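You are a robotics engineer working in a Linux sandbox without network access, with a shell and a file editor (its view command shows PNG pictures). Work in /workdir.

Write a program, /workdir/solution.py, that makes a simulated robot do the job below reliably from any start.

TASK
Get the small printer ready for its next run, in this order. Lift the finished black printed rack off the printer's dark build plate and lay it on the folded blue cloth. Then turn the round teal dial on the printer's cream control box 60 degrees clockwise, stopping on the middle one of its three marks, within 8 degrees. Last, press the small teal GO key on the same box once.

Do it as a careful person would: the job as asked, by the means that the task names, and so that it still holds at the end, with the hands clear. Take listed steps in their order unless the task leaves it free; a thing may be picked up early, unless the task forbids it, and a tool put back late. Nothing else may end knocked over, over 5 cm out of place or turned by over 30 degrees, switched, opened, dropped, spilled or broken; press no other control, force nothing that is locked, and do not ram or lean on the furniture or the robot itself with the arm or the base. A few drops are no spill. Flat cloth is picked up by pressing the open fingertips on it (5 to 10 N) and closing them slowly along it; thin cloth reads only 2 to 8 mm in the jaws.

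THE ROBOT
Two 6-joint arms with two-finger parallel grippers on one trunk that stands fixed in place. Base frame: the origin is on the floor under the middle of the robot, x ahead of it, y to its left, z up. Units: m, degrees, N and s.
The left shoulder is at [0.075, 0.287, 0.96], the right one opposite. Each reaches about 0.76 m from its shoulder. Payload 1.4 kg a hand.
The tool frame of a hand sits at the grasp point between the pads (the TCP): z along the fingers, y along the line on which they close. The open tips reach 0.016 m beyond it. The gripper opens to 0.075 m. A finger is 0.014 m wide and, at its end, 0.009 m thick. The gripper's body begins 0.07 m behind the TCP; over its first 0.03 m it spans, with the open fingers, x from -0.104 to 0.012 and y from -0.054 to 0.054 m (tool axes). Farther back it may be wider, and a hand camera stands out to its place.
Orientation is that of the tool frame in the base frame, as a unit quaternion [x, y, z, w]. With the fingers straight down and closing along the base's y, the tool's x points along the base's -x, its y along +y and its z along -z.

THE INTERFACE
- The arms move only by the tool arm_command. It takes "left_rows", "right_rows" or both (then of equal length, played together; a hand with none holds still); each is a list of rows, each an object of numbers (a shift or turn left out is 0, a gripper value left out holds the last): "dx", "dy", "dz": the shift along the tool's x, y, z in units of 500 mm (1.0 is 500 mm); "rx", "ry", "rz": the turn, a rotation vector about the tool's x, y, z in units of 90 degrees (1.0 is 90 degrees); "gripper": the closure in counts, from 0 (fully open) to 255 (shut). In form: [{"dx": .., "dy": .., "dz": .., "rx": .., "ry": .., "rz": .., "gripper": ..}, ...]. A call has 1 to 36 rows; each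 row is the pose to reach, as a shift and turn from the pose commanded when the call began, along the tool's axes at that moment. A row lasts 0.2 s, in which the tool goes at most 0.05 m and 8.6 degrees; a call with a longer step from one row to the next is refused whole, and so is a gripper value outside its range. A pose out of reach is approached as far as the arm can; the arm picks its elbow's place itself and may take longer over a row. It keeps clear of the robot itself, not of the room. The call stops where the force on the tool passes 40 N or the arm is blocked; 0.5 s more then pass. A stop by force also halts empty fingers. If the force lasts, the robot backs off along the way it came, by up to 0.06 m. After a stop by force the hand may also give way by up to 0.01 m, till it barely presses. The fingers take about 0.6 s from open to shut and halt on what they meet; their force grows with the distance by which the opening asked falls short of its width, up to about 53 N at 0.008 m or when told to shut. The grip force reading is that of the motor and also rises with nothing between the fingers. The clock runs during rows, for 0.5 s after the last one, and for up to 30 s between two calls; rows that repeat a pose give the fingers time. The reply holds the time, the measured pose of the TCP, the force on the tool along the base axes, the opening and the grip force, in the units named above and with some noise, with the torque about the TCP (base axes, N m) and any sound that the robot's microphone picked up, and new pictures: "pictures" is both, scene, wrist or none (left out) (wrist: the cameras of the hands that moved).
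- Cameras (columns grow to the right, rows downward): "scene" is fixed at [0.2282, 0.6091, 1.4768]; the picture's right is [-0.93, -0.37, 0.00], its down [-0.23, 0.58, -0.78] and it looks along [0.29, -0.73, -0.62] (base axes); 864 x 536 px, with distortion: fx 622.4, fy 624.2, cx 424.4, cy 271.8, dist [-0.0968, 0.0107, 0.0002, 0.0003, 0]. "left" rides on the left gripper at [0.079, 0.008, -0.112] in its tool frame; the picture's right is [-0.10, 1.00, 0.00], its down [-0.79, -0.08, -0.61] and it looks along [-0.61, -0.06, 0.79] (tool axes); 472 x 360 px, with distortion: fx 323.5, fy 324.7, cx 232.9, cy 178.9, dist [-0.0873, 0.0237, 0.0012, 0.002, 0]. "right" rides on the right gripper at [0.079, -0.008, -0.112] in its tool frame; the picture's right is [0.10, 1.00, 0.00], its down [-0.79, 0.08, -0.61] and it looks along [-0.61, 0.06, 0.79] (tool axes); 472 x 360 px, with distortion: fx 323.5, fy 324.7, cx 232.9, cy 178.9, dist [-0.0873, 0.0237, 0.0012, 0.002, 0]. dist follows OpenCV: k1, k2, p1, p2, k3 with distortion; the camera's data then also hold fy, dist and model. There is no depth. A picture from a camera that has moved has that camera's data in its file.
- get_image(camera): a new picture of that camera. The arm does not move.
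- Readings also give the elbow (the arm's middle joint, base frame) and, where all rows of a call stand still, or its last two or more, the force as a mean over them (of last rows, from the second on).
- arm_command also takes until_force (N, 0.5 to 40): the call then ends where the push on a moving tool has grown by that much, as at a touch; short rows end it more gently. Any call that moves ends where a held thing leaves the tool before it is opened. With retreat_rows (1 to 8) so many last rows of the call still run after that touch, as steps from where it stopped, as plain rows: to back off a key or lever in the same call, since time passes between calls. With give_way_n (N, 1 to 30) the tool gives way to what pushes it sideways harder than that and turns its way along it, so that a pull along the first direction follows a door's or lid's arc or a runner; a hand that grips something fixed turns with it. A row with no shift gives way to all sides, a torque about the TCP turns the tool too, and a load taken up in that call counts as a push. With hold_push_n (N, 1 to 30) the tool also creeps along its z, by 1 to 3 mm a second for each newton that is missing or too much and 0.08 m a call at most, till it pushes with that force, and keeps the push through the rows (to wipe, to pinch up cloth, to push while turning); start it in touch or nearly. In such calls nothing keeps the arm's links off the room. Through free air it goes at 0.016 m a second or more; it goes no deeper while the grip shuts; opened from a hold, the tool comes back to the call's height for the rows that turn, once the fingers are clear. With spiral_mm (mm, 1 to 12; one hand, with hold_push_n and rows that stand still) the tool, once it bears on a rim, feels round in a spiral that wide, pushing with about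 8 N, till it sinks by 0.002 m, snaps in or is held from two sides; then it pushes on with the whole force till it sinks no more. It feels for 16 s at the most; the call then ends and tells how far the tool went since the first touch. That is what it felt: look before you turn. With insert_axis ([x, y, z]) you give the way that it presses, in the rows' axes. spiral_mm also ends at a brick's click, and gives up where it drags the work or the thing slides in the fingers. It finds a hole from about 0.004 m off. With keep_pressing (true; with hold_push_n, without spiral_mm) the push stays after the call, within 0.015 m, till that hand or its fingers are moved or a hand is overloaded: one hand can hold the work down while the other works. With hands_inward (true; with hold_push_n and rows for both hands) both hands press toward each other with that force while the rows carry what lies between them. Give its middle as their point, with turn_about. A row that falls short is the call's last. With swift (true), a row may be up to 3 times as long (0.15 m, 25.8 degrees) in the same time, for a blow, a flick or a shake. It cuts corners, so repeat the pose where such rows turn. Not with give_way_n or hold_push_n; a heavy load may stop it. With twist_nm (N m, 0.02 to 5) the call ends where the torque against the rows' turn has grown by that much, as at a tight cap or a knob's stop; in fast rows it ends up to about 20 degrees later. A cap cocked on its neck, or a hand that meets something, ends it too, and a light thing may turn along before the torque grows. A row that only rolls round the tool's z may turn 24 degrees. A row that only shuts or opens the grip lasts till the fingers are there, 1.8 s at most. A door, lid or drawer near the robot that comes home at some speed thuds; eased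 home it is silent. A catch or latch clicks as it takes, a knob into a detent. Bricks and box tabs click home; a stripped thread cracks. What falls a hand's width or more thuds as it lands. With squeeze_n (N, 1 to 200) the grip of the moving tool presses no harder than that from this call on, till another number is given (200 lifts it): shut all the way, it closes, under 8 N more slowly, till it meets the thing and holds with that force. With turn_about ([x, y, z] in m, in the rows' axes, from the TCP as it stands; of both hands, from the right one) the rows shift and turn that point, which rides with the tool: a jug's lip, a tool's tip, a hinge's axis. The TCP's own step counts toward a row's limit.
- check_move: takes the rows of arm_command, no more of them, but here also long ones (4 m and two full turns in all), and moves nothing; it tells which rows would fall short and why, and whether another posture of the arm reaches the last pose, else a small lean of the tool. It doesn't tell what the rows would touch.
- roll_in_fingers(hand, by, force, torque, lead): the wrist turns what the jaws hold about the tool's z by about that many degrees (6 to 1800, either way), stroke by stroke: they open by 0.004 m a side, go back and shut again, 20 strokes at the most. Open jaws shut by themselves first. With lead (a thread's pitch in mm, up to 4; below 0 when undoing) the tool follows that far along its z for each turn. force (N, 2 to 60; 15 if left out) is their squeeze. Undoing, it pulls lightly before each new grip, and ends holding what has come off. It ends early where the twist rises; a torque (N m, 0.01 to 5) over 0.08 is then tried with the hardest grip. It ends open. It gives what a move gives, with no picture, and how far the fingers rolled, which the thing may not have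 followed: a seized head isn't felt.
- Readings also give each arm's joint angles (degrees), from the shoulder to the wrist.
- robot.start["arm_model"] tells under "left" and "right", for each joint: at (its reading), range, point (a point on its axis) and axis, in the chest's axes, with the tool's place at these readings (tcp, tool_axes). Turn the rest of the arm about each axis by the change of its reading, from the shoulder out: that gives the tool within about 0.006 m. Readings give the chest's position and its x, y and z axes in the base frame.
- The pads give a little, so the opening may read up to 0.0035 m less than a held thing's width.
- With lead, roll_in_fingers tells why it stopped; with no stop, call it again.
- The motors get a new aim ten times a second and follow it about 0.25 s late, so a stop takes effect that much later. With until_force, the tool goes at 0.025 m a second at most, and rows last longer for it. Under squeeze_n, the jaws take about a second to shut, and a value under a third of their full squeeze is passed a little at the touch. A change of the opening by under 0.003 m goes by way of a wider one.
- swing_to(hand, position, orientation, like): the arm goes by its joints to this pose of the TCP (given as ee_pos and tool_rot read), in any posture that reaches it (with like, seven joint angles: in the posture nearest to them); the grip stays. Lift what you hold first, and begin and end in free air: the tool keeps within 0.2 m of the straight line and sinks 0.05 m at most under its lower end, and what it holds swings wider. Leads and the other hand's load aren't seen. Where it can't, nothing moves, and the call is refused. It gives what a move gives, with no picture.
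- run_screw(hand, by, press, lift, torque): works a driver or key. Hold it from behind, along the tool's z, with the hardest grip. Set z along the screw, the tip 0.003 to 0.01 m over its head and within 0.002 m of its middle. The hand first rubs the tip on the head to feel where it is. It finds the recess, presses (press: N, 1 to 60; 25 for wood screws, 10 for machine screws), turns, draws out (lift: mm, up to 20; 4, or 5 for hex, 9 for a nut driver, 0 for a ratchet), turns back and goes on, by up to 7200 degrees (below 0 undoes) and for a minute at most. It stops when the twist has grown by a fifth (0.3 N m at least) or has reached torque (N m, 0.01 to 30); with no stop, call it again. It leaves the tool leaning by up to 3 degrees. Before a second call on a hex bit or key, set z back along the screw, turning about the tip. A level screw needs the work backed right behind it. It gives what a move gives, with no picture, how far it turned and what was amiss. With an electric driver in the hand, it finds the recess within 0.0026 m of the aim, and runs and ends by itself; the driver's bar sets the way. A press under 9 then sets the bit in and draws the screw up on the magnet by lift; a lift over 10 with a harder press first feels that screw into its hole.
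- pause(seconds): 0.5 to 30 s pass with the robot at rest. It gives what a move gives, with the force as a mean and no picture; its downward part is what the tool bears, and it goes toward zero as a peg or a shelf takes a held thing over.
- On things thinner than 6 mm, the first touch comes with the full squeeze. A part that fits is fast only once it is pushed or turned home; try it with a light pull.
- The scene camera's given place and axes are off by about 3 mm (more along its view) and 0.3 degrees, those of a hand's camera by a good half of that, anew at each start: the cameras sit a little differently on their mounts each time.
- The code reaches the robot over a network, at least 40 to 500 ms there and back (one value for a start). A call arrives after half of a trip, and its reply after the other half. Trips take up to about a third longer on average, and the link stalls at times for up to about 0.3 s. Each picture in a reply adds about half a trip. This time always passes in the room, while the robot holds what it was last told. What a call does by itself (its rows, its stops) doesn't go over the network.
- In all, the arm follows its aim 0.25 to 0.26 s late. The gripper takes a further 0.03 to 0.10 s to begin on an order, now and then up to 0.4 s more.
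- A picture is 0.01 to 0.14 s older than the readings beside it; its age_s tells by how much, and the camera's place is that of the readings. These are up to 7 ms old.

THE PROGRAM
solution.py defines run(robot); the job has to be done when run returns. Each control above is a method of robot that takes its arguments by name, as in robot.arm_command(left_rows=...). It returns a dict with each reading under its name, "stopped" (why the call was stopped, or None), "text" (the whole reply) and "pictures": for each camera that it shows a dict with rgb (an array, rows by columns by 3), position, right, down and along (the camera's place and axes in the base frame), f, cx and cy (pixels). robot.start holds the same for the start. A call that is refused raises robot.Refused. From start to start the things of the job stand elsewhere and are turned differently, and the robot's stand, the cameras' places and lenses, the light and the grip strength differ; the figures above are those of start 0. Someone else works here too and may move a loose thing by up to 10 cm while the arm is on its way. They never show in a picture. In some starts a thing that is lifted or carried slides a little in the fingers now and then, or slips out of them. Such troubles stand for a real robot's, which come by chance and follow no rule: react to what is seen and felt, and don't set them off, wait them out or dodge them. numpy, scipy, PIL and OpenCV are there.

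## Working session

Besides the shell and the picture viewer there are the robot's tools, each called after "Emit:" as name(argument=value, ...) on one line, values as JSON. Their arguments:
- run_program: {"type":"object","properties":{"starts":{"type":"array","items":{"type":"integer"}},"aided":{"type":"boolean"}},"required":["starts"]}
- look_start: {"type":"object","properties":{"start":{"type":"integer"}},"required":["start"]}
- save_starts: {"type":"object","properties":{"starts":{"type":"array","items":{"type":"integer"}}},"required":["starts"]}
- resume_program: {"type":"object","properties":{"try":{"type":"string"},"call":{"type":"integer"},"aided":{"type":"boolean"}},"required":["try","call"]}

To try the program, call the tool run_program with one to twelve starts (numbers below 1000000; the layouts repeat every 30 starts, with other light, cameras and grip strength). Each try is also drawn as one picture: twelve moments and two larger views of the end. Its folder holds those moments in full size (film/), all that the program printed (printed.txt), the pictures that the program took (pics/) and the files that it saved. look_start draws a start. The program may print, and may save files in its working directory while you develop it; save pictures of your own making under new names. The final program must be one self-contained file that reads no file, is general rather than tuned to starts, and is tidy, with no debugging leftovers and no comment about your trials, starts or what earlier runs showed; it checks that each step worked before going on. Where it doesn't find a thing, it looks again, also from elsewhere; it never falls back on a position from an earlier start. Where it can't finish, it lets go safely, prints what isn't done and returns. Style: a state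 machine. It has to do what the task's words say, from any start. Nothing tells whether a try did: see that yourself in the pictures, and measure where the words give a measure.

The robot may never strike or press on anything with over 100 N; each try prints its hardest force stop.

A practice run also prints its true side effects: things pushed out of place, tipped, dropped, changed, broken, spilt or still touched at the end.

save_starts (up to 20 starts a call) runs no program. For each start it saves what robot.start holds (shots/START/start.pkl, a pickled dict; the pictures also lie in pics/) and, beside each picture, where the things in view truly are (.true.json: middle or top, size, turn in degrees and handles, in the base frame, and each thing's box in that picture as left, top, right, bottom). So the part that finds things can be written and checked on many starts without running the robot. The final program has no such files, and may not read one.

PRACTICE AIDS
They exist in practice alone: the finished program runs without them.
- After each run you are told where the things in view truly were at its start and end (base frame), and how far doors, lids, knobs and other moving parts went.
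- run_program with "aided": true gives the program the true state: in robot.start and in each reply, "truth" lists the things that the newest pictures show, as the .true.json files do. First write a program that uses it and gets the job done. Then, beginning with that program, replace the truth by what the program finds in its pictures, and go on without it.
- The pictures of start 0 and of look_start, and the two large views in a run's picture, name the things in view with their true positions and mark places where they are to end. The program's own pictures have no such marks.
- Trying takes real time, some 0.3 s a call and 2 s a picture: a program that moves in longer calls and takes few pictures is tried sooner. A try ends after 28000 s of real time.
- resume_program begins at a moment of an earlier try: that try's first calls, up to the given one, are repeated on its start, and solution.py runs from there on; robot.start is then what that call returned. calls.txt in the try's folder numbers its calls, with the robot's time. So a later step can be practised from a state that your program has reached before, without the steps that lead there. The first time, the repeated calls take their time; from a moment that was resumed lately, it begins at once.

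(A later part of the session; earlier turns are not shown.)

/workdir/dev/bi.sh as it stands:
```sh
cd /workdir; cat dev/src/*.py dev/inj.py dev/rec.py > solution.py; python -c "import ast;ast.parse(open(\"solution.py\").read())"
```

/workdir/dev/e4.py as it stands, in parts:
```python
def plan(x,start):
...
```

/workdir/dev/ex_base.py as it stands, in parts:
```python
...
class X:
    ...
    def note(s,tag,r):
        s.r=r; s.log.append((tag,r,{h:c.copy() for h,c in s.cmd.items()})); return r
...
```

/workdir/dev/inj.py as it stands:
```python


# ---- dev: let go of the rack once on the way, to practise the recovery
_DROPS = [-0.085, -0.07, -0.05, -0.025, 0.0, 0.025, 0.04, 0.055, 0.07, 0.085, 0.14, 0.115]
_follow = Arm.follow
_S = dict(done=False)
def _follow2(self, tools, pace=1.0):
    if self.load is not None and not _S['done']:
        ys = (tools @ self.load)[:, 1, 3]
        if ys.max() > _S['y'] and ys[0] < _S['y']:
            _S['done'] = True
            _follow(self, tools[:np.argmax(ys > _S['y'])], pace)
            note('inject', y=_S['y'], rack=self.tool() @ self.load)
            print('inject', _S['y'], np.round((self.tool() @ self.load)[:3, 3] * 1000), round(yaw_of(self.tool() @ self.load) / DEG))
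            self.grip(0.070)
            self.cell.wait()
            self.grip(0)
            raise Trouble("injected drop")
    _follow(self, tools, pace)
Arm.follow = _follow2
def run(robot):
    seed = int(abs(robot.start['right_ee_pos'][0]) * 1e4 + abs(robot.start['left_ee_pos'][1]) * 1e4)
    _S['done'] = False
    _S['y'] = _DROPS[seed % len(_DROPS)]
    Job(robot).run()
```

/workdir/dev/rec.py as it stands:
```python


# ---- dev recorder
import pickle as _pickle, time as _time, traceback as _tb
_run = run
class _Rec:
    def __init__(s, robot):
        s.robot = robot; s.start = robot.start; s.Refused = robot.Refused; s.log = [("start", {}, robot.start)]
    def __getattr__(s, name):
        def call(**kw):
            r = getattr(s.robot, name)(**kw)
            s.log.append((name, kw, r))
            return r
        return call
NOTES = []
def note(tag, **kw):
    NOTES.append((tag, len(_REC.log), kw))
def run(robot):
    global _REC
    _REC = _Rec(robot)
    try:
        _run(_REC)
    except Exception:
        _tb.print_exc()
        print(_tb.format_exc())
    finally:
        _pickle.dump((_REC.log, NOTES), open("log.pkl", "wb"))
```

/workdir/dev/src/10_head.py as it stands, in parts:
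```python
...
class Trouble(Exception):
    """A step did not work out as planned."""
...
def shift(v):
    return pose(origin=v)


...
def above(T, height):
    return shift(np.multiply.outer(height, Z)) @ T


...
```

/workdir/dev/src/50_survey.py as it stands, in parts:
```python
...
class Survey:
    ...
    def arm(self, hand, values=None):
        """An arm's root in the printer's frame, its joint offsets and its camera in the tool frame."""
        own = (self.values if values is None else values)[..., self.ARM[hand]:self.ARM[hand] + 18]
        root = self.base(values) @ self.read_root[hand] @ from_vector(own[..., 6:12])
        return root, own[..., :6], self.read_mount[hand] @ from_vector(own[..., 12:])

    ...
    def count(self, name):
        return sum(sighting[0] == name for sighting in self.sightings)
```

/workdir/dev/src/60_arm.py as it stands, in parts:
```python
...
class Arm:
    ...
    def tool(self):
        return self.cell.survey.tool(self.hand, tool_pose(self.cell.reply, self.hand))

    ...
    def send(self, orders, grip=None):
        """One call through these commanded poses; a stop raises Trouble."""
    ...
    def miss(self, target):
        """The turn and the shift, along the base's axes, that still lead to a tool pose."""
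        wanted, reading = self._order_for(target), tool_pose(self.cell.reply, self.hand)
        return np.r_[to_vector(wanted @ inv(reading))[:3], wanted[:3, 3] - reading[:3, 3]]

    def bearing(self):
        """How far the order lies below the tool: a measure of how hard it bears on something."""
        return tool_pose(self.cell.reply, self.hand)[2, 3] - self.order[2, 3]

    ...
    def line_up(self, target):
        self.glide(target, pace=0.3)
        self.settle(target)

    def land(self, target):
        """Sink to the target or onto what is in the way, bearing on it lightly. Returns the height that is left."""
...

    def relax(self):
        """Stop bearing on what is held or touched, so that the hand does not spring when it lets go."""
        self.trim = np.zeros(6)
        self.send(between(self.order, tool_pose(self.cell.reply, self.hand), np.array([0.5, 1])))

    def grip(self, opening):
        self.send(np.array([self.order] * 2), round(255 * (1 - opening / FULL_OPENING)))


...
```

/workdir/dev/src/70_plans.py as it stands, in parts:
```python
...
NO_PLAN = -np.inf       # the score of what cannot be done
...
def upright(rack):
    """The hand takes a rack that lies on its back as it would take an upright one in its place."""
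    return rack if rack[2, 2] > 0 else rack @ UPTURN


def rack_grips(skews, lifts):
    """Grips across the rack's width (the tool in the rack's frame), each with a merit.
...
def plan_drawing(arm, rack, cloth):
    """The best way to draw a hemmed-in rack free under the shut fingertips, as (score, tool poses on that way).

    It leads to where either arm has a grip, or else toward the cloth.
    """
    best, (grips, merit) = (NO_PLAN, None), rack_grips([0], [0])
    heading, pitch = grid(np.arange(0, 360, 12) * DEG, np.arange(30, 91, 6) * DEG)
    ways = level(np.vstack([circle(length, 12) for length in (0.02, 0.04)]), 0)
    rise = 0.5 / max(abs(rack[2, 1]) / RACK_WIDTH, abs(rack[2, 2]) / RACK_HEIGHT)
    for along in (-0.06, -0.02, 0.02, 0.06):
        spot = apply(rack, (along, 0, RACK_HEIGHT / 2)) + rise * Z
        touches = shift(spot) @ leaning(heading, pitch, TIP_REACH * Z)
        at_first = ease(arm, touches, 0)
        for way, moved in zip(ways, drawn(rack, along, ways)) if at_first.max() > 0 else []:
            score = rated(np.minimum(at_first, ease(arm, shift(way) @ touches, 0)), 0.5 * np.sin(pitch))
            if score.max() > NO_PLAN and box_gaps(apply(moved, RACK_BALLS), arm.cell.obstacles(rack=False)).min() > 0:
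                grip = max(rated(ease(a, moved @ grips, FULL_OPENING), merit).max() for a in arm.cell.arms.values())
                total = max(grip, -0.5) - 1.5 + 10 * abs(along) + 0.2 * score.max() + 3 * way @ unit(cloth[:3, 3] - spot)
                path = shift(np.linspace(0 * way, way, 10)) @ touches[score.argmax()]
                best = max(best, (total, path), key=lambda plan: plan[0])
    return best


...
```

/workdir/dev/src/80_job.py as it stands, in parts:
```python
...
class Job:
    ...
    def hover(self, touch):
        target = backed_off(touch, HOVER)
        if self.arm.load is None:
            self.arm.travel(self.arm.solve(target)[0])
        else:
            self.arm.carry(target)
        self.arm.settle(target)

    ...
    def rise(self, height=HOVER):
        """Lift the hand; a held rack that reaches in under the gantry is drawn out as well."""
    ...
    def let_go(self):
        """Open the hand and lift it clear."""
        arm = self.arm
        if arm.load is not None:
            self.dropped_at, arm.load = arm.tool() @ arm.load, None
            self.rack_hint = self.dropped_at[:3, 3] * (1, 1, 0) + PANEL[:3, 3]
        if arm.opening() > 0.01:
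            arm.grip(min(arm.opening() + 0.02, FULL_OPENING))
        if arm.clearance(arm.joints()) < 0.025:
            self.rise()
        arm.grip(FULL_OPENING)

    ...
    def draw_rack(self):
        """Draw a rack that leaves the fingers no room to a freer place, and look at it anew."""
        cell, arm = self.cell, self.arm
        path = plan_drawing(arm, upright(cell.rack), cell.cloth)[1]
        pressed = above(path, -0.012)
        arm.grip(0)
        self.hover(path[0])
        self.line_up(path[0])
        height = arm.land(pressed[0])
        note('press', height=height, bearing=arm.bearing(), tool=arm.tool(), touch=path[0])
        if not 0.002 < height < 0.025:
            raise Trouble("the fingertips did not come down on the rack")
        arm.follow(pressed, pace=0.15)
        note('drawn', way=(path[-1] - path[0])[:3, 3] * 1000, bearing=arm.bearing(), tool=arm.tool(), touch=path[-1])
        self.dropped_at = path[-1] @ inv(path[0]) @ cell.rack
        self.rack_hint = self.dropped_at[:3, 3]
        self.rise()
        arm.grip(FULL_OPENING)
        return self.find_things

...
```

```bash
cd /workdir; python - <<'E'
def sub(f,a,b):
    s=open(f).read(); assert s.count(a)==1,(f,a,s.count(a)); open(f,'w').write(s.replace(a,b))
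P='dev/src/70_plans.py'; J='dev/src/80_job.py'
sub(P,'as (score, tool poses on that way).','as (score, tool pose, way).')
sub(P,'best, (grips, merit) = (NO_PLAN, None), rack_grips([0], [0])','best, (grips, merit) = (NO_PLAN, None, None), rack_grips([0], [0])')
sub(P,'''                path = shift(np.linspace(0 * way, way, 10)) @ touches[score.argmax()]
                best = max(best, (total, path), key=lambda plan: plan[0])
''','''                best = max(best, (total, touches[score.argmax()], way), key=lambda plan: plan[0])
''')
sub(P,'(0.02, 0.04)','(0.018, 0.035)')
s=open(J).read(); a=s.index('        path = plan_drawing('); b=s.index('        self.rack_hint = self.dropped_at[:3, 3]\n        self.rise()')
s=s[:a]+'''        _, touch, way = plan_drawing(arm, upright(cell.rack), cell.cloth)
        arm.grip(0)
        self.hover(touch)
        self.line_up(touch)
        height = arm.land(above(touch, -0.012))
        note('press', height=height, bearing=arm.bearing(), tool=arm.tool(), touch=touch)
        if not 0.002 < height < 0.025:
            raise Trouble("the fingertips did not come down on the rack")
        arm.drag(way)
        note('drawn', way=way * 1000, bearing=arm.bearing(), tool=arm.tool(), touch=shift(way) @ touch)
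        self.dropped_at = shift(way) @ cell.rack
'''+s[b:]
open(J,'w').write(s)
sub('dev/src/60_arm.py','''    def relax(self):''','''    def drag(self, way):
        """Move sideways while bearing on something; what friction holds back is made up in a second stroke."""
        target = shift(way) @ self.tool()
        for _ in range(2):
            self.send(shift(np.outer(np.linspace(0.2, 1, 5), self.miss(target)[3:] * (1, 1, 0))) @ self.order)

    def relax(self):''')
sub('dev/inj.py','_DROPS = [-0.085, -0.07, -0.05, -0.025, 0.0, 0.025, 0.04, 0.055, 0.07, 0.085, 0.14, 0.115]','_DROPS = [0.02, 0.03, 0.08, 0.05, 0.06, 0.07, 0.04, 0.09, 0.10, 0.085, 0.11, 0.075]')
E
sh dev/bi.sh; cp -r dev/src dev/src_v4
```

```text
(no output)
```

Emit:
run_program(starts=[30,10,14,3,11,24,19,4], aided=true)

```text
start 30: the program ran to its end; ended at 307 s after 158 calls; force stops 0; side effects: none; picture: runs/038_start30/film.png
truly, at the start (base frame, m): printed tool rack middle [0.755, -0.063, 0.86], turned 45.0 degrees; folded cleaning cloth middle [0.454, 0.126, 0.77], turned -104.0 degrees; small printer dial middle [0.57, 0.017, 0.803], turned to 0.0 degrees (shut 0.0, open 120.0); go key middle [0.597, -0.023, 0.794], slid to -0.0 (shut 0.0, open 0.002); small printer type key middle [0.62, -0.003, 0.805], slid to -0.0 (shut 0.0, open 0.002); usb stick middle [0.403, 0.424, 0.764], turned -25.0 degrees
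truly, at the end (base frame, m): printed tool rack middle [0.462, 0.132, 0.79], turned 82.0 degrees; folded cleaning cloth middle [0.454, 0.126, 0.77], turned -104.0 degrees; small printer dial middle [0.57, 0.017, 0.803], turned to 58.6 degrees (shut 0.0, open 120.0); go key middle [0.597, -0.023, 0.794], slid to -0.0 (shut 0.0, open 0.002); art brush middle [0.246, 0.571, 0.765], turned -43.0 degrees; marker pen middle [0.251, 0.605, 0.769], turned -48.0 degrees; printed enclosure middle [0.385, 0.555, 0.771], turned -45.0 degrees; printed plaque middle [0.302, 0.634, 0.767], turned -45.0 degrees; usb stick middle [0.403, 0.424, 0.764], turned -25.0 degrees; filler tin lid middle [0.164, 0.681, 0.762], turned -20.0 degrees; dryer dial middle [0.404, 0.634, 0.784], turned to 0.0 degrees (shut 0.0, open 120.0); filler tin middle [0.233, 0.707, 0.771], turned -45.0 degrees; dryer start key middle [0.365, 0.683, 0.786], slid to -0.0 (shut 0.0, open 0.002); nozzle dish middle [0.463, 0.485, 0.767], turned 45.0 degrees; bench scale tare button middle [0.109, 0.738, 0.779], slid to -0.0 (shut 0.0, open 0.002); printed sensor case middle [0.509, 0.559, 0.768], turned -54.0 degrees
truly, parts that move: small printer dial turns from 0 (shut) to 120 (open) degrees: 0 at the start, 0 to 58.6 on the way, 58.6 at the end; go key slides from 0 (shut) to 2 (open) mm: -0 at the start, -0 to 2 on the way, -0 at the end; small printer type key slides from 0 (shut) to 2 (open) mm: -0 at the start, -0 to -0 on the way, -0 at the end; dryer dial turns from 0 (shut) to 120 (open) degrees: 0 at the start, 0 to 0 on the way, 0 at the end; dryer start key slides from 0 (shut) to 2 (open) mm: -0 at the start, -0 to -0 on the way, -0 at the end; bench scale tare button slides from 0 (shut) to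 2 (open) mm: -0 at the start, -0 to -0 on the way, -0 at the end; small printer head slides from -15 (shut) to 210 (open) mm: 0 at the start, 0 to 0 on the way, 0 at the end; small printer bed slides from 0 (shut) to 170 (open) mm: 0 at the start, 0 to 0 on the way, 0 at the end
inject 0.04 [113.  34. 865.] 0
lay_rack: injected drop
The printer is ready.

start 10: the program ran to its end; ended at 1439 s after 321 calls; force stops 0; side effects: tool rack was dropped, not set down; picture: runs/038_start10/film.png
truly, at the start (base frame, m): printed tool rack middle [0.684, -0.134, 0.86], turned 45.0 degrees; folded cleaning cloth middle [0.373, 0.081, 0.77], turned 88.0 degrees; small printer dial middle [0.5, -0.053, 0.803], turned to 0.0 degrees (shut 0.0, open 120.0); go key middle [0.527, -0.094, 0.794], slid to -0.0 (shut 0.0, open 0.002); small printer type key middle [0.549, -0.074, 0.805], slid to -0.0 (shut 0.0, open 0.002); small printer feed tube middle [0.62, 0.087, 1.117]; usb stick middle [0.332, 0.354, 0.764], turned -25.0 degrees; crimson pla spool middle [0.52, 0.308, 0.81], turned -25.0 degrees; nozzle dish middle [0.392, 0.414, 0.767], turned 45.0 degrees
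truly, at the end (base frame, m): printed tool rack middle [0.509, 0.069, 0.792], turned 44.0 degrees; folded cleaning cloth middle [0.363, 0.082, 0.77], turned 83.0 degrees; small printer dial middle [0.5, -0.053, 0.803], turned to 0.0 degrees (shut 0.0, open 120.0); go key middle [0.527, -0.094, 0.794], slid to -0.0 (shut 0.0, open 0.002); art brush middle [0.175, 0.501, 0.765], turned -43.0 degrees; marker pen middle [0.18, 0.534, 0.769], turned -48.0 degrees; printed enclosure middle [0.314, 0.484, 0.771], turned -45.0 degrees; printed plaque middle [0.231, 0.564, 0.767], turned -45.0 degrees; dryer dial middle [0.334, 0.563, 0.784], turned to 0.0 degrees (shut 0.0, open 120.0); usb stick middle [0.332, 0.354, 0.764], turned -25.0 degrees; filler tin middle [0.162, 0.636, 0.771], turned -45.0 degrees; filler tin lid middle [0.094, 0.61, 0.762], turned -20.0 degrees; nozzle dish middle [0.392, 0.414, 0.767], turned 45.0 degrees; dryer lid middle [0.372, 0.712, 0.884], turned to -0.0 degrees (shut 0.0, open 95.0); printed sensor case middle [0.438, 0.488, 0.768], turned -54.0 degrees; glue stick middle [0.463, 0.569, 0.808], turned -45.0 degrees
truly, parts that move: small printer dial turns from 0 (shut) to 120 (open) degrees: 0 at the start, 0 to 0 on the way, 0 at the end; go key slides from 0 (shut) to 2 (open) mm: -0 at the start, -0 to -0 on the way, -0 at the end; small printer type key slides from 0 (shut) to 2 (open) mm: -0 at the start, -0 to -0 on the way, -0 at the end; dryer dial turns from 0 (shut) to 120 (open) degrees: 0 at the start, 0 to 0 on the way, 0 at the end; dryer lid turns from 0 (shut) to 95 (open) degrees: -0 at the start, -0 to -0 on the way, -0 at the end; small printer bed slides from 0 (shut) to 170 (open) mm: 0 at the start, 0 to 0.1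 on the way, 0.1 at the end; small printer head slides from -15 (shut) to 210 (open) mm: 0 at the start, 0 to 0 on the way, 0 at the end; small printer beam slides from -80 (shut) to 80 (open) mm: 0 at the start, 0 to 0 on the way, 0 at the end
inject 0.085 [ 98.  82. 864.] 7
lay_rack: injected drop
find_things: the rack is not to be seen
find_things: the rack is not to be seen
find_things: the rack is not to be seen
find_things: the rack is not to be seen
find_things: the rack is not to be seen
find_things: the rack is not to be seen
find_things: the rack is not to be seen
find_things: the rack is not to be seen
Not done: lay the rack on the cloth; turn the dial to its middle mark; press GO

start 14: the program ran to its end; ended at 431 s after 178 calls; force stops 0; side effects: none; picture: runs/038_start14/film.png
truly, at the start (base frame, m): printed tool rack middle [0.755, -0.063, 0.86], turned 45.0 degrees; folded cleaning cloth middle [0.393, 0.194, 0.77], turned 10.0 degrees; small printer dial middle [0.57, 0.017, 0.803], turned to 0.0 degrees (shut 0.0, open 120.0); go key middle [0.597, -0.023, 0.794], slid to -0.0 (shut 0.0, open 0.002); small printer type key middle [0.62, -0.004, 0.805], slid to -0.0 (shut 0.0, open 0.002); small printer feed tube middle [0.691, 0.157, 1.117]; usb stick middle [0.403, 0.424, 0.764], turned -25.0 degrees
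truly, at the end (base frame, m): printed tool rack middle [0.394, 0.198, 0.79], turned 53.0 degrees; folded cleaning cloth middle [0.391, 0.195, 0.77], turned 10.0 degrees; small printer dial middle [0.57, 0.017, 0.803], turned to 59.2 degrees (shut 0.0, open 120.0); go key middle [0.597, -0.023, 0.794], slid to -0.0 (shut 0.0, open 0.002); art brush middle [0.246, 0.571, 0.765], turned -43.0 degrees; marker pen middle [0.251, 0.605, 0.769], turned -48.0 degrees; printed enclosure middle [0.385, 0.555, 0.771], turned -45.0 degrees; usb stick middle [0.403, 0.424, 0.764], turned -25.0 degrees; printed plaque middle [0.302, 0.634, 0.767], turned -45.0 degrees; filler tin lid middle [0.165, 0.681, 0.762], turned -20.0 degrees; dryer dial middle [0.404, 0.634, 0.784], turned to 0.0 degrees (shut 0.0, open 120.0); filler tin middle [0.233, 0.707, 0.771], turned -45.0 degrees; nozzle dish middle [0.463, 0.484, 0.767], turned 45.0 degrees; dryer start key middle [0.365, 0.683, 0.786], slid to -0.0 (shut 0.0, open 0.002); bench scale tare button middle [0.109, 0.738, 0.779], slid to -0.0 (shut 0.0, open 0.002); printed sensor case middle [0.509, 0.559, 0.768], turned -54.0 degrees
truly, parts that move: small printer dial turns from 0 (shut) to 120 (open) degrees: 0 at the start, 0 to 59.2 on the way, 59.2 at the end; go key slides from 0 (shut) to 2 (open) mm: -0 at the start, -0 to 2 on the way, -0 at the end; small printer type key slides from 0 (shut) to 2 (open) mm: -0 at the start, -0 to -0 on the way, -0 at the end; dryer dial turns from 0 (shut) to 120 (open) degrees: 0 at the start, 0 to 0 on the way, 0 at the end; dryer start key slides from 0 (shut) to 2 (open) mm: -0 at the start, -0 to -0 on the way, -0 at the end; bench scale tare button slides from 0 (shut) to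 2 (open) mm: -0 at the start, -0 to -0 on the way, -0 at the end; small printer power switch turns from -12 (shut) to 12 (open) degrees: 12 at the start, 12 to 12 on the way, 12 at the end; small printer head slides from -15 (shut) to 210 (open) mm: 0 at the start, 0 to 0 on the way, 0 at the end
inject 0.075 [109.  72. 862.] 8
lay_rack: injected drop
pick_rack: the fingers did not close on the rack
The printer is ready.

start 3: the program ran to its end; ended at 346 s after 152 calls; force stops 0; side effects: none; picture: runs/038_start3/film.png
truly, at the start (base frame, m): printed tool rack middle [0.684, -0.063, 0.86], turned 45.0 degrees; folded cleaning cloth middle [0.317, 0.23, 0.77], turned -46.0 degrees; small printer dial middle [0.499, 0.017, 0.803], turned to 0.0 degrees (shut 0.0, open 120.0); go key middle [0.527, -0.023, 0.794], slid to -0.0 (shut 0.0, open 0.002); small printer feed tube middle [0.62, 0.157, 1.117]; small printer type key middle [0.549, -0.004, 0.805], slid to -0.0 (shut 0.0, open 0.002); usb stick middle [0.332, 0.424, 0.764], turned -25.0 degrees; crimson pla spool middle [0.52, 0.378, 0.81], turned -25.0 degrees; nozzle dish middle [0.392, 0.484, 0.767], turned 45.0 degrees; small printer head cable middle [0.697, 0.137, 1.186]; small printer head middle [0.717, 0.073, 0.984], slid to 0.0 (shut -0.015, open 0.21)
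truly, at the end (base frame, m): printed tool rack middle [0.307, 0.245, 0.79], turned 94.0 degrees; folded cleaning cloth middle [0.317, 0.23, 0.77], turned -46.0 degrees; small printer dial middle [0.499, 0.017, 0.803], turned to 58.9 degrees (shut 0.0, open 120.0); go key middle [0.527, -0.023, 0.794], slid to -0.0 (shut 0.0, open 0.002); usb stick middle [0.332, 0.424, 0.764], turned -25.0 degrees; art brush middle [0.175, 0.571, 0.765], turned -43.0 degrees; printed enclosure middle [0.315, 0.555, 0.771], turned -45.0 degrees; marker pen middle [0.18, 0.605, 0.769], turned -48.0 degrees; nozzle dish middle [0.392, 0.484, 0.767], turned 45.0 degrees; printed plaque middle [0.231, 0.634, 0.767], turned -45.0 degrees; dryer dial middle [0.334, 0.634, 0.784], turned to 0.0 degrees (shut 0.0, open 120.0); printed sensor case middle [0.438, 0.559, 0.768], turned -54.0 degrees; filler tin middle [0.163, 0.707, 0.771], turned -45.0 degrees; filler tin lid middle [0.094, 0.681, 0.762], turned -20.0 degrees; crimson pla spool middle [0.52, 0.378, 0.81], turned -25.0 degrees; glue stick middle [0.463, 0.64, 0.808], turned -45.0 degrees
truly, parts that move: small printer dial turns from 0 (shut) to 120 (open) degrees: 0 at the start, 0 to 58.9 on the way, 58.9 at the end; go key slides from 0 (shut) to 2 (open) mm: -0 at the start, -0 to 2 on the way, -0 at the end; small printer type key slides from 0 (shut) to 2 (open) mm: -0 at the start, -0 to -0 on the way, -0 at the end; small printer head slides from -15 (shut) to 210 (open) mm: 0 at the start, 0 to 0 on the way, 0 at the end; dryer dial turns from 0 (shut) to 120 (open) degrees: 0 at the start, 0 to 0 on the way, 0 at the end; small printer bed slides from 0 (shut) to 170 (open) mm: 0 at the start, 0 to 0.1 on the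 way, 0.1 at the end; small printer beam slides from -80 (shut) to 80 (open) mm: 0 at the start, 0 to 0 on the way, 0 at the end; small printer power switch turns from -12 (shut) to 12 (open) degrees: 12 at the start, 12 to 12 on the way, 12 at the end
inject 0.03 [113.  27. 871.] 6
lay_rack: injected drop
The printer is ready.

start 11: the program ran to its end; ended at 676 s after 263 calls; force stops 0; side effects: none; picture: runs/038_start11/film.png
truly, at the start (base frame, m): printed tool rack middle [0.719, -0.028, 0.86], turned 45.0 degrees; folded cleaning cloth middle [0.393, 0.221, 0.77], turned -43.0 degrees; small printer dial middle [0.535, 0.053, 0.803], turned to 0.0 degrees (shut 0.0, open 120.0); go key middle [0.562, 0.012, 0.794], slid to -0.0 (shut 0.0, open 0.002); small printer type key middle [0.585, 0.032, 0.805], slid to -0.0 (shut 0.0, open 0.002); small printer feed tube middle [0.655, 0.193, 1.117]
truly, at the end (base frame, m): printed tool rack middle [0.386, 0.218, 0.79], turned 97.0 degrees; folded cleaning cloth middle [0.393, 0.221, 0.77], turned -43.0 degrees; small printer dial middle [0.535, 0.053, 0.803], turned to 58.8 degrees (shut 0.0, open 120.0); go key middle [0.562, 0.012, 0.794], slid to -0.0 (shut 0.0, open 0.002); art brush middle [0.211, 0.607, 0.765], turned -43.0 degrees; usb stick middle [0.368, 0.46, 0.764], turned -25.0 degrees; marker pen middle [0.216, 0.64, 0.769], turned -48.0 degrees; printed plaque middle [0.267, 0.67, 0.767], turned -45.0 degrees; filler tin lid middle [0.129, 0.716, 0.762], turned -20.0 degrees; filler tin middle [0.198, 0.742, 0.771], turned -45.0 degrees; printed sensor case middle [0.474, 0.594, 0.768], turned -54.0 degrees; crimson pla spool middle [0.555, 0.414,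 0.81], turned -25.0 degrees; glue stick middle [0.499, 0.675, 0.808], turned -45.0 degrees; bench scale tare button middle [0.074, 0.774, 0.779], slid to -0.0 (shut 0.0, open 0.002); dryer lid middle [0.407, 0.817, 0.884], turned to -0.0 degrees (shut 0.0, open 95.0)
truly, parts that move: small printer dial turns from 0 (shut) to 120 (open) degrees: 0 at the start, 0 to 58.8 on the way, 58.8 at the end; go key slides from 0 (shut) to 2 (open) mm: -0 at the start, -0 to 2 on the way, -0 at the end; small printer type key slides from 0 (shut) to 2 (open) mm: -0 at the start, -0 to -0 on the way, -0 at the end; bench scale tare button slides from 0 (shut) to 2 (open) mm: -0 at the start, -0 to -0 on the way, -0 at the end; dryer lid turns from 0 (shut) to 95 (open) degrees: -0 at the start, -0 to -0 on the way, -0 at the end; small printer bed slides from 0 (shut) to 170 (open) mm: 0 at the start, 0 to 0 on the way, 0 at the end; small printer head slides from -15 (shut) to 210 (open) mm: 0 at the start, 0 to 0 on the way, 0 at the end; small printer beam slides from -80 (shut) to 80 (open) mm: 0 at the start, 0 to 0 on the way, 0 at the end
inject 0.1 [ 90.  98. 853.] 6
lay_rack: injected drop
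find_things: the rack is out of reach of both arms
The printer is ready.

start 24: the program ran to its end; ended at 308 s after 149 calls; force stops 0; side effects: none; picture: runs/038_start24/film.png
truly, at the start (base frame, m): printed tool rack middle [0.719, -0.028, 0.86], turned 45.0 degrees; folded cleaning cloth middle [0.31, 0.284, 0.77], turned 19.0 degrees; small printer dial middle [0.535, 0.053, 0.803], turned to 0.0 degrees (shut 0.0, open 120.0); go key middle [0.562, 0.012, 0.794], slid to -0.0 (shut 0.0, open 0.002); small printer feed tube middle [0.655, 0.193, 1.117]; small printer type key middle [0.585, 0.032, 0.805], slid to -0.0 (shut 0.0, open 0.002); usb stick middle [0.368, 0.46, 0.764], turned -25.0 degrees; crimson pla spool middle [0.555, 0.414, 0.81], turned -25.0 degrees; small printer bed middle [0.752, -0.035, 0.837], slid to 0.0 (shut 0.0, open 0.17); slate build plate middle [0.756, -0.037, 0.849], turned -45.0 degrees
truly, at the end (base frame, m): printed tool rack middle [0.295, 0.293, 0.79], turned 96.0 degrees; folded cleaning cloth middle [0.31, 0.284, 0.77], turned 19.0 degrees; small printer dial middle [0.535, 0.053, 0.803], turned to 59.6 degrees (shut 0.0, open 120.0); go key middle [0.562, 0.012, 0.794], slid to -0.0 (shut 0.0, open 0.002); art brush middle [0.211, 0.607, 0.765], turned -43.0 degrees; usb stick middle [0.368, 0.46, 0.764], turned -25.0 degrees; printed enclosure middle [0.35, 0.59, 0.771], turned -45.0 degrees; marker pen middle [0.216, 0.64, 0.769], turned -48.0 degrees; printed plaque middle [0.267, 0.67, 0.767], turned -45.0 degrees; nozzle dish middle [0.428, 0.52, 0.767], turned 45.0 degrees; dryer dial middle [0.369, 0.669, 0.784], turned to 0.0 degrees (shut 0.0, open 120.0); filler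 tin lid middle [0.129, 0.716, 0.762], turned -20.0 degrees; filler tin middle [0.198, 0.742, 0.771], turned -45.0 degrees; printed sensor case middle [0.474, 0.594, 0.768], turned -54.0 degrees; crimson pla spool middle [0.555, 0.414, 0.81], turned -25.0 degrees; glue stick middle [0.499, 0.675, 0.808], turned -45.0 degrees
truly, parts that move: small printer dial turns from 0 (shut) to 120 (open) degrees: 0 at the start, 0 to 59.6 on the way, 59.6 at the end; go key slides from 0 (shut) to 2 (open) mm: -0 at the start, -0 to 1.2 on the way, -0 at the end; small printer type key slides from 0 (shut) to 2 (open) mm: -0 at the start, -0 to -0 on the way, -0 at the end; small printer bed slides from 0 (shut) to 170 (open) mm: 0 at the start, 0 to 0 on the way, 0 at the end; dryer dial turns from 0 (shut) to 120 (open) degrees: 0 at the start, 0 to 0 on the way, 0 at the end; small printer head slides from -15 (shut) to 210 (open) mm: 0 at the start, 0 to 0 on the way, 0 at the end; small printer beam slides from -80 (shut) to 80 (open) mm: 0 at the start, 0 to 0 on the way, 0 at the end; small printer power switch turns from -12 (shut) to 12 (open) degrees: 12 at the start, 12 to 12 on the way, 12 at the end
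inject 0.02 [112.  18. 868.] 6
lay_rack: injected drop
The printer is ready.

start 19: the program ran to its end; ended at 1292 s after 303 calls; force stops 0; side effects: none; picture: runs/038_start19/film.png
truly, at the start (base frame, m): printed tool rack middle [0.573, -0.253, 0.86], turned 174.0 degrees; folded cleaning cloth middle [0.493, 0.288, 0.77], turned 125.0 degrees; small printer dial middle [0.515, 0.059, 0.803], turned to 0.0 degrees (shut 0.0, open 120.0); go key middle [0.506, 0.011, 0.794], slid to -0.0 (shut 0.0, open 0.002); small printer type key middle [0.536, 0.009, 0.805], slid to -0.0 (shut 0.0, open 0.002); large printer cord middle [0.59, -0.389, 0.717]
truly, at the end (base frame, m): printed tool rack middle [0.638, 0.151, 0.844], turned 135.0 degrees; folded cleaning cloth middle [0.493, 0.288, 0.77], turned 125.0 degrees; small printer dial middle [0.515, 0.059, 0.803], turned to 0.0 degrees (shut 0.0, open 120.0); go key middle [0.506, 0.011, 0.794], slid to -0.0 (shut 0.0, open 0.002)
truly, parts that move: small printer dial turns from 0 (shut) to 120 (open) degrees: 0 at the start, 0 to 0 on the way, 0 at the end; go key slides from 0 (shut) to 2 (open) mm: -0 at the start, -0 to -0 on the way, -0 at the end; small printer type key slides from 0 (shut) to 2 (open) mm: -0 at the start, -0 to -0 on the way, -0 at the end; small printer bed slides from 0 (shut) to 170 (open) mm: 0 at the start, 0 to 0.1 on the way, 0.1 at the end; small printer head slides from -15 (shut) to 210 (open) mm: 0 at the start, 0 to 0 on the way, 0 at the end; small printer power switch turns from -12 (shut) to 12 (open) degrees: 12 at the start, 12 to 12 on the way, 12 at the end; small printer beam slides from -80 (shut) to 80 (open) mm: 0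 at the start, 0 to 0 on the way, 0 at the end; small printer spool turntable turns from 0 (shut) to 360 (open) degrees: -0 at the start, -0 to -0 on the way, -0 at the end
pick_rack: the right arm was stopped: stopped in row 7 (right hand): the held thing left the tool; the commanded pose is now the measured one
inject 0.04 [116.  35. 886.] -172
lay_rack: injected drop
find_things: the rack is out of reach of both arms
find_things: the rack is not to be seen
find_things: the rack is not to be seen
find_things: the rack is not to be seen
find_things: the rack is not to be seen
find_things: the rack is not to be seen
find_things: the rack is not to be seen
find_things: the rack is not to be seen
Not done: lay the rack on the cloth; turn the dial to its middle mark; press GO

start 4: the program ran to its end; ended at 272 s after 143 calls; force stops 0; side effects: none; picture: runs/038_start4/film.png
truly, at the start (base frame, m): printed tool rack middle [0.755, -0.134, 0.86], turned 45.0 degrees; folded cleaning cloth middle [0.404, 0.096, 0.77], turned -49.0 degrees; small printer dial middle [0.57, -0.053, 0.803], turned to 0.0 degrees (shut 0.0, open 120.0); go key middle [0.597, -0.094, 0.794], slid to -0.0 (shut 0.0, open 0.002); usb stick middle [0.403, 0.354, 0.764], turned -25.0 degrees; brass nozzle middle [0.454, 0.405, 0.769], turned -45.0 degrees; printed enclosure middle [0.385, 0.485, 0.771], turned -45.0 degrees; nozzle dish middle [0.463, 0.414, 0.767], turned 45.0 degrees; art brush middle [0.246, 0.501, 0.765], turned -43.0 degrees; brass nozzle middle [0.471, 0.422, 0.769], turned -45.0 degrees; crimson pla spool middle [0.59, 0.308, 0.81], turned -25.0 degrees; printed plaque middle [0.302, 0.564, 0.767], turned -45.0 degrees; dryer dial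 middle [0.404, 0.563, 0.784], turned to 0.0 degrees (shut 0.0, open 120.0); printed sensor case middle [0.509, 0.488, 0.768], turned -54.0 degrees; small printer type key middle [0.62, -0.074, 0.805], slid to -0.0 (shut 0.0, open 0.002); glue stick middle [0.534, 0.569, 0.808], turned -45.0 degrees
truly, at the end (base frame, m): printed tool rack middle [0.406, 0.11, 0.79], turned 91.0 degrees; folded cleaning cloth middle [0.401, 0.097, 0.77], turned -49.0 degrees; small printer dial middle [0.57, -0.053, 0.803], turned to 58.5 degrees (shut 0.0, open 120.0); go key middle [0.597, -0.094, 0.794], slid to -0.0 (shut 0.0, open 0.002); art brush middle [0.246, 0.501, 0.765], turned -43.0 degrees; printed plaque middle [0.302, 0.564, 0.767], turned -45.0 degrees; printed enclosure middle [0.385, 0.485, 0.771], turned -45.0 degrees; dryer dial middle [0.404, 0.563, 0.784], turned to 0.0 degrees (shut 0.0, open 120.0); usb stick middle [0.403, 0.354, 0.764], turned -25.0 degrees; brass nozzle middle [0.454, 0.405, 0.769], turned -45.0 degrees; nozzle dish middle [0.463, 0.414, 0.767], turned 45.0 degrees; brass nozzle middle [0.471, 0.422, 0.769], turned -45.0 degrees; dryer lid middle [0.442, 0.712, 0.884], turned to -0.0 degrees (shut 0.0, open 95.0); printed sensor case middle [0.509, 0.488, 0.768], turned -54.0 degrees; glue stick middle [0.534, 0.569, 0.808], turned -45.0 degrees; filament dryer middle [0.448, 0.718, 0.796], turned -45.0 degrees
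truly, parts that move: small printer dial turns from 0 (shut) to 120 (open) degrees: 0 at the start, 0 to 58.6 on the way, 58.5 at the end; go key slides from 0 (shut) to 2 (open) mm: -0 at the start, -0 to 1.9 on the way, -0 at the end; dryer dial turns from 0 (shut) to 120 (open) degrees: 0 at the start, 0 to 0 on the way, 0 at the end; small printer type key slides from 0 (shut) to 2 (open) mm: -0 at the start, -0 to -0 on the way, -0 at the end; dryer lid turns from 0 (shut) to 95 (open) degrees: -0 at the start, -0 to -0 on the way, -0 at the end; small printer head slides from -15 (shut) to 210 (open) mm: 0 at the start, 0 to 0 on the way, 0 at the end; small printer bed slides from 0 (shut) to 170 (open) mm: 0 at the start, 0 to 0.1 on the way, 0.1 at the end; small printer power switch turns from -12 (shut) to 12 (open) degrees: 12 at the start, 12 to 12 on the way, 12 at the end
inject 0.075 [108.  71. 863.] 9
lay_rack: injected drop
The printer is ready.
```

```bash
cd /workdir; ls; ls dev dev/src; wc -l dev/src/*.py; cat dev/final.sh dev/b.sh dev/bi.sh; ls runs 2>/dev/null | tail -20
```

```text
dev
pics
runs
shots
solution.py
start0
dev:
b.sh
bi.sh
build.sh
cal1.py
cal2.pkl
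cal2.py
cal3.py
cal4.py
cal5.py
cal6.pkl
cal6.py
col1.py
drop.py
drop2.py
drop3.py
drop4.py
drop5.py
drop6.py
drop7.py
drop8.py
e1.py
e2.py
e3.py
e4.py
ex_base.py
fall_data.py
final.sh
geo1.py
geo2.py
inj.py
inj2.py
inj_data.py
k1.py
k2.py
k3.py
k4.py
kin.py
l2.py
l3.py
l5.py
lg.py
ln.py
map1.py
map2.py
mk.sh
mkres.py
o1.py
o2.py
o3.py
o4.py
o5.py
o6.py
o7.py
o8.py
o9.py
outc.pkl
ov.py
ov0.png
ov12.png
ov18.png
ov2.py
ov24.png
ov30.png
ov36.png
ov6.png
rec.py
rp.py
sheet.py
src
src_v1
src_v2
src_v3
src_v4
t1.py
t10.py
t11.py
t12.py
t13.py
t14.py
t15.py
t16.py
t17.py
t18.py
t19.py
t2.py
t20.py
t3.py
t4.py
t5.py
t6.py
t7.py
t8.py
t9.py
tk.py
track.py
truth.py
v1.py
v2.py
v3.py
v4.py
v5.py
vis0.py
x1.py
x2.py
xd.py
xk1.py
xk2.py
xk3.py
xk4.py
xk5.py
xkb.py
xs1.py
xs2.py
xs3.py
z.png

dev/src:
10_head.py
20_models.py
30_kin.py
40_vision.py
45_things.py
50_survey.py
60_arm.py
70_plans.py
80_job.py
  114 dev/src/10_head.py
   79 dev/src/20_models.py
   97 dev/src/30_kin.py
  225 dev/src/40_vision.py
  183 dev/src/45_things.py
   85 dev/src/50_survey.py
  308 dev/src/60_arm.py
  167 dev/src/70_plans.py
  426 dev/src/80_job.py
 1684 total
cd /workdir; cat dev/src/*.py | grep -v "^ *note(" > solution.py; python -c "import ast;ast.parse(open(\"solution.py\").read())"
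cd /workdir; cat dev/src/*.py dev/rec.py > solution.py; python -c "import ast;ast.parse(open(\"solution.py\").read())"
cd /workdir; cat dev/src/*.py dev/inj.py dev/rec.py > solution.py; python -c "import ast;ast.parse(open(\"solution.py\").read())"
033_start36
034_start65
034_start66
034_start71
034_start75
034_start76
034_start77
034_start79
034_start88
035_start14
036_start10
037_start10
038_start10
038_start11
038_start14
038_start19
038_start24
038_start3
038_start30
038_start4
```

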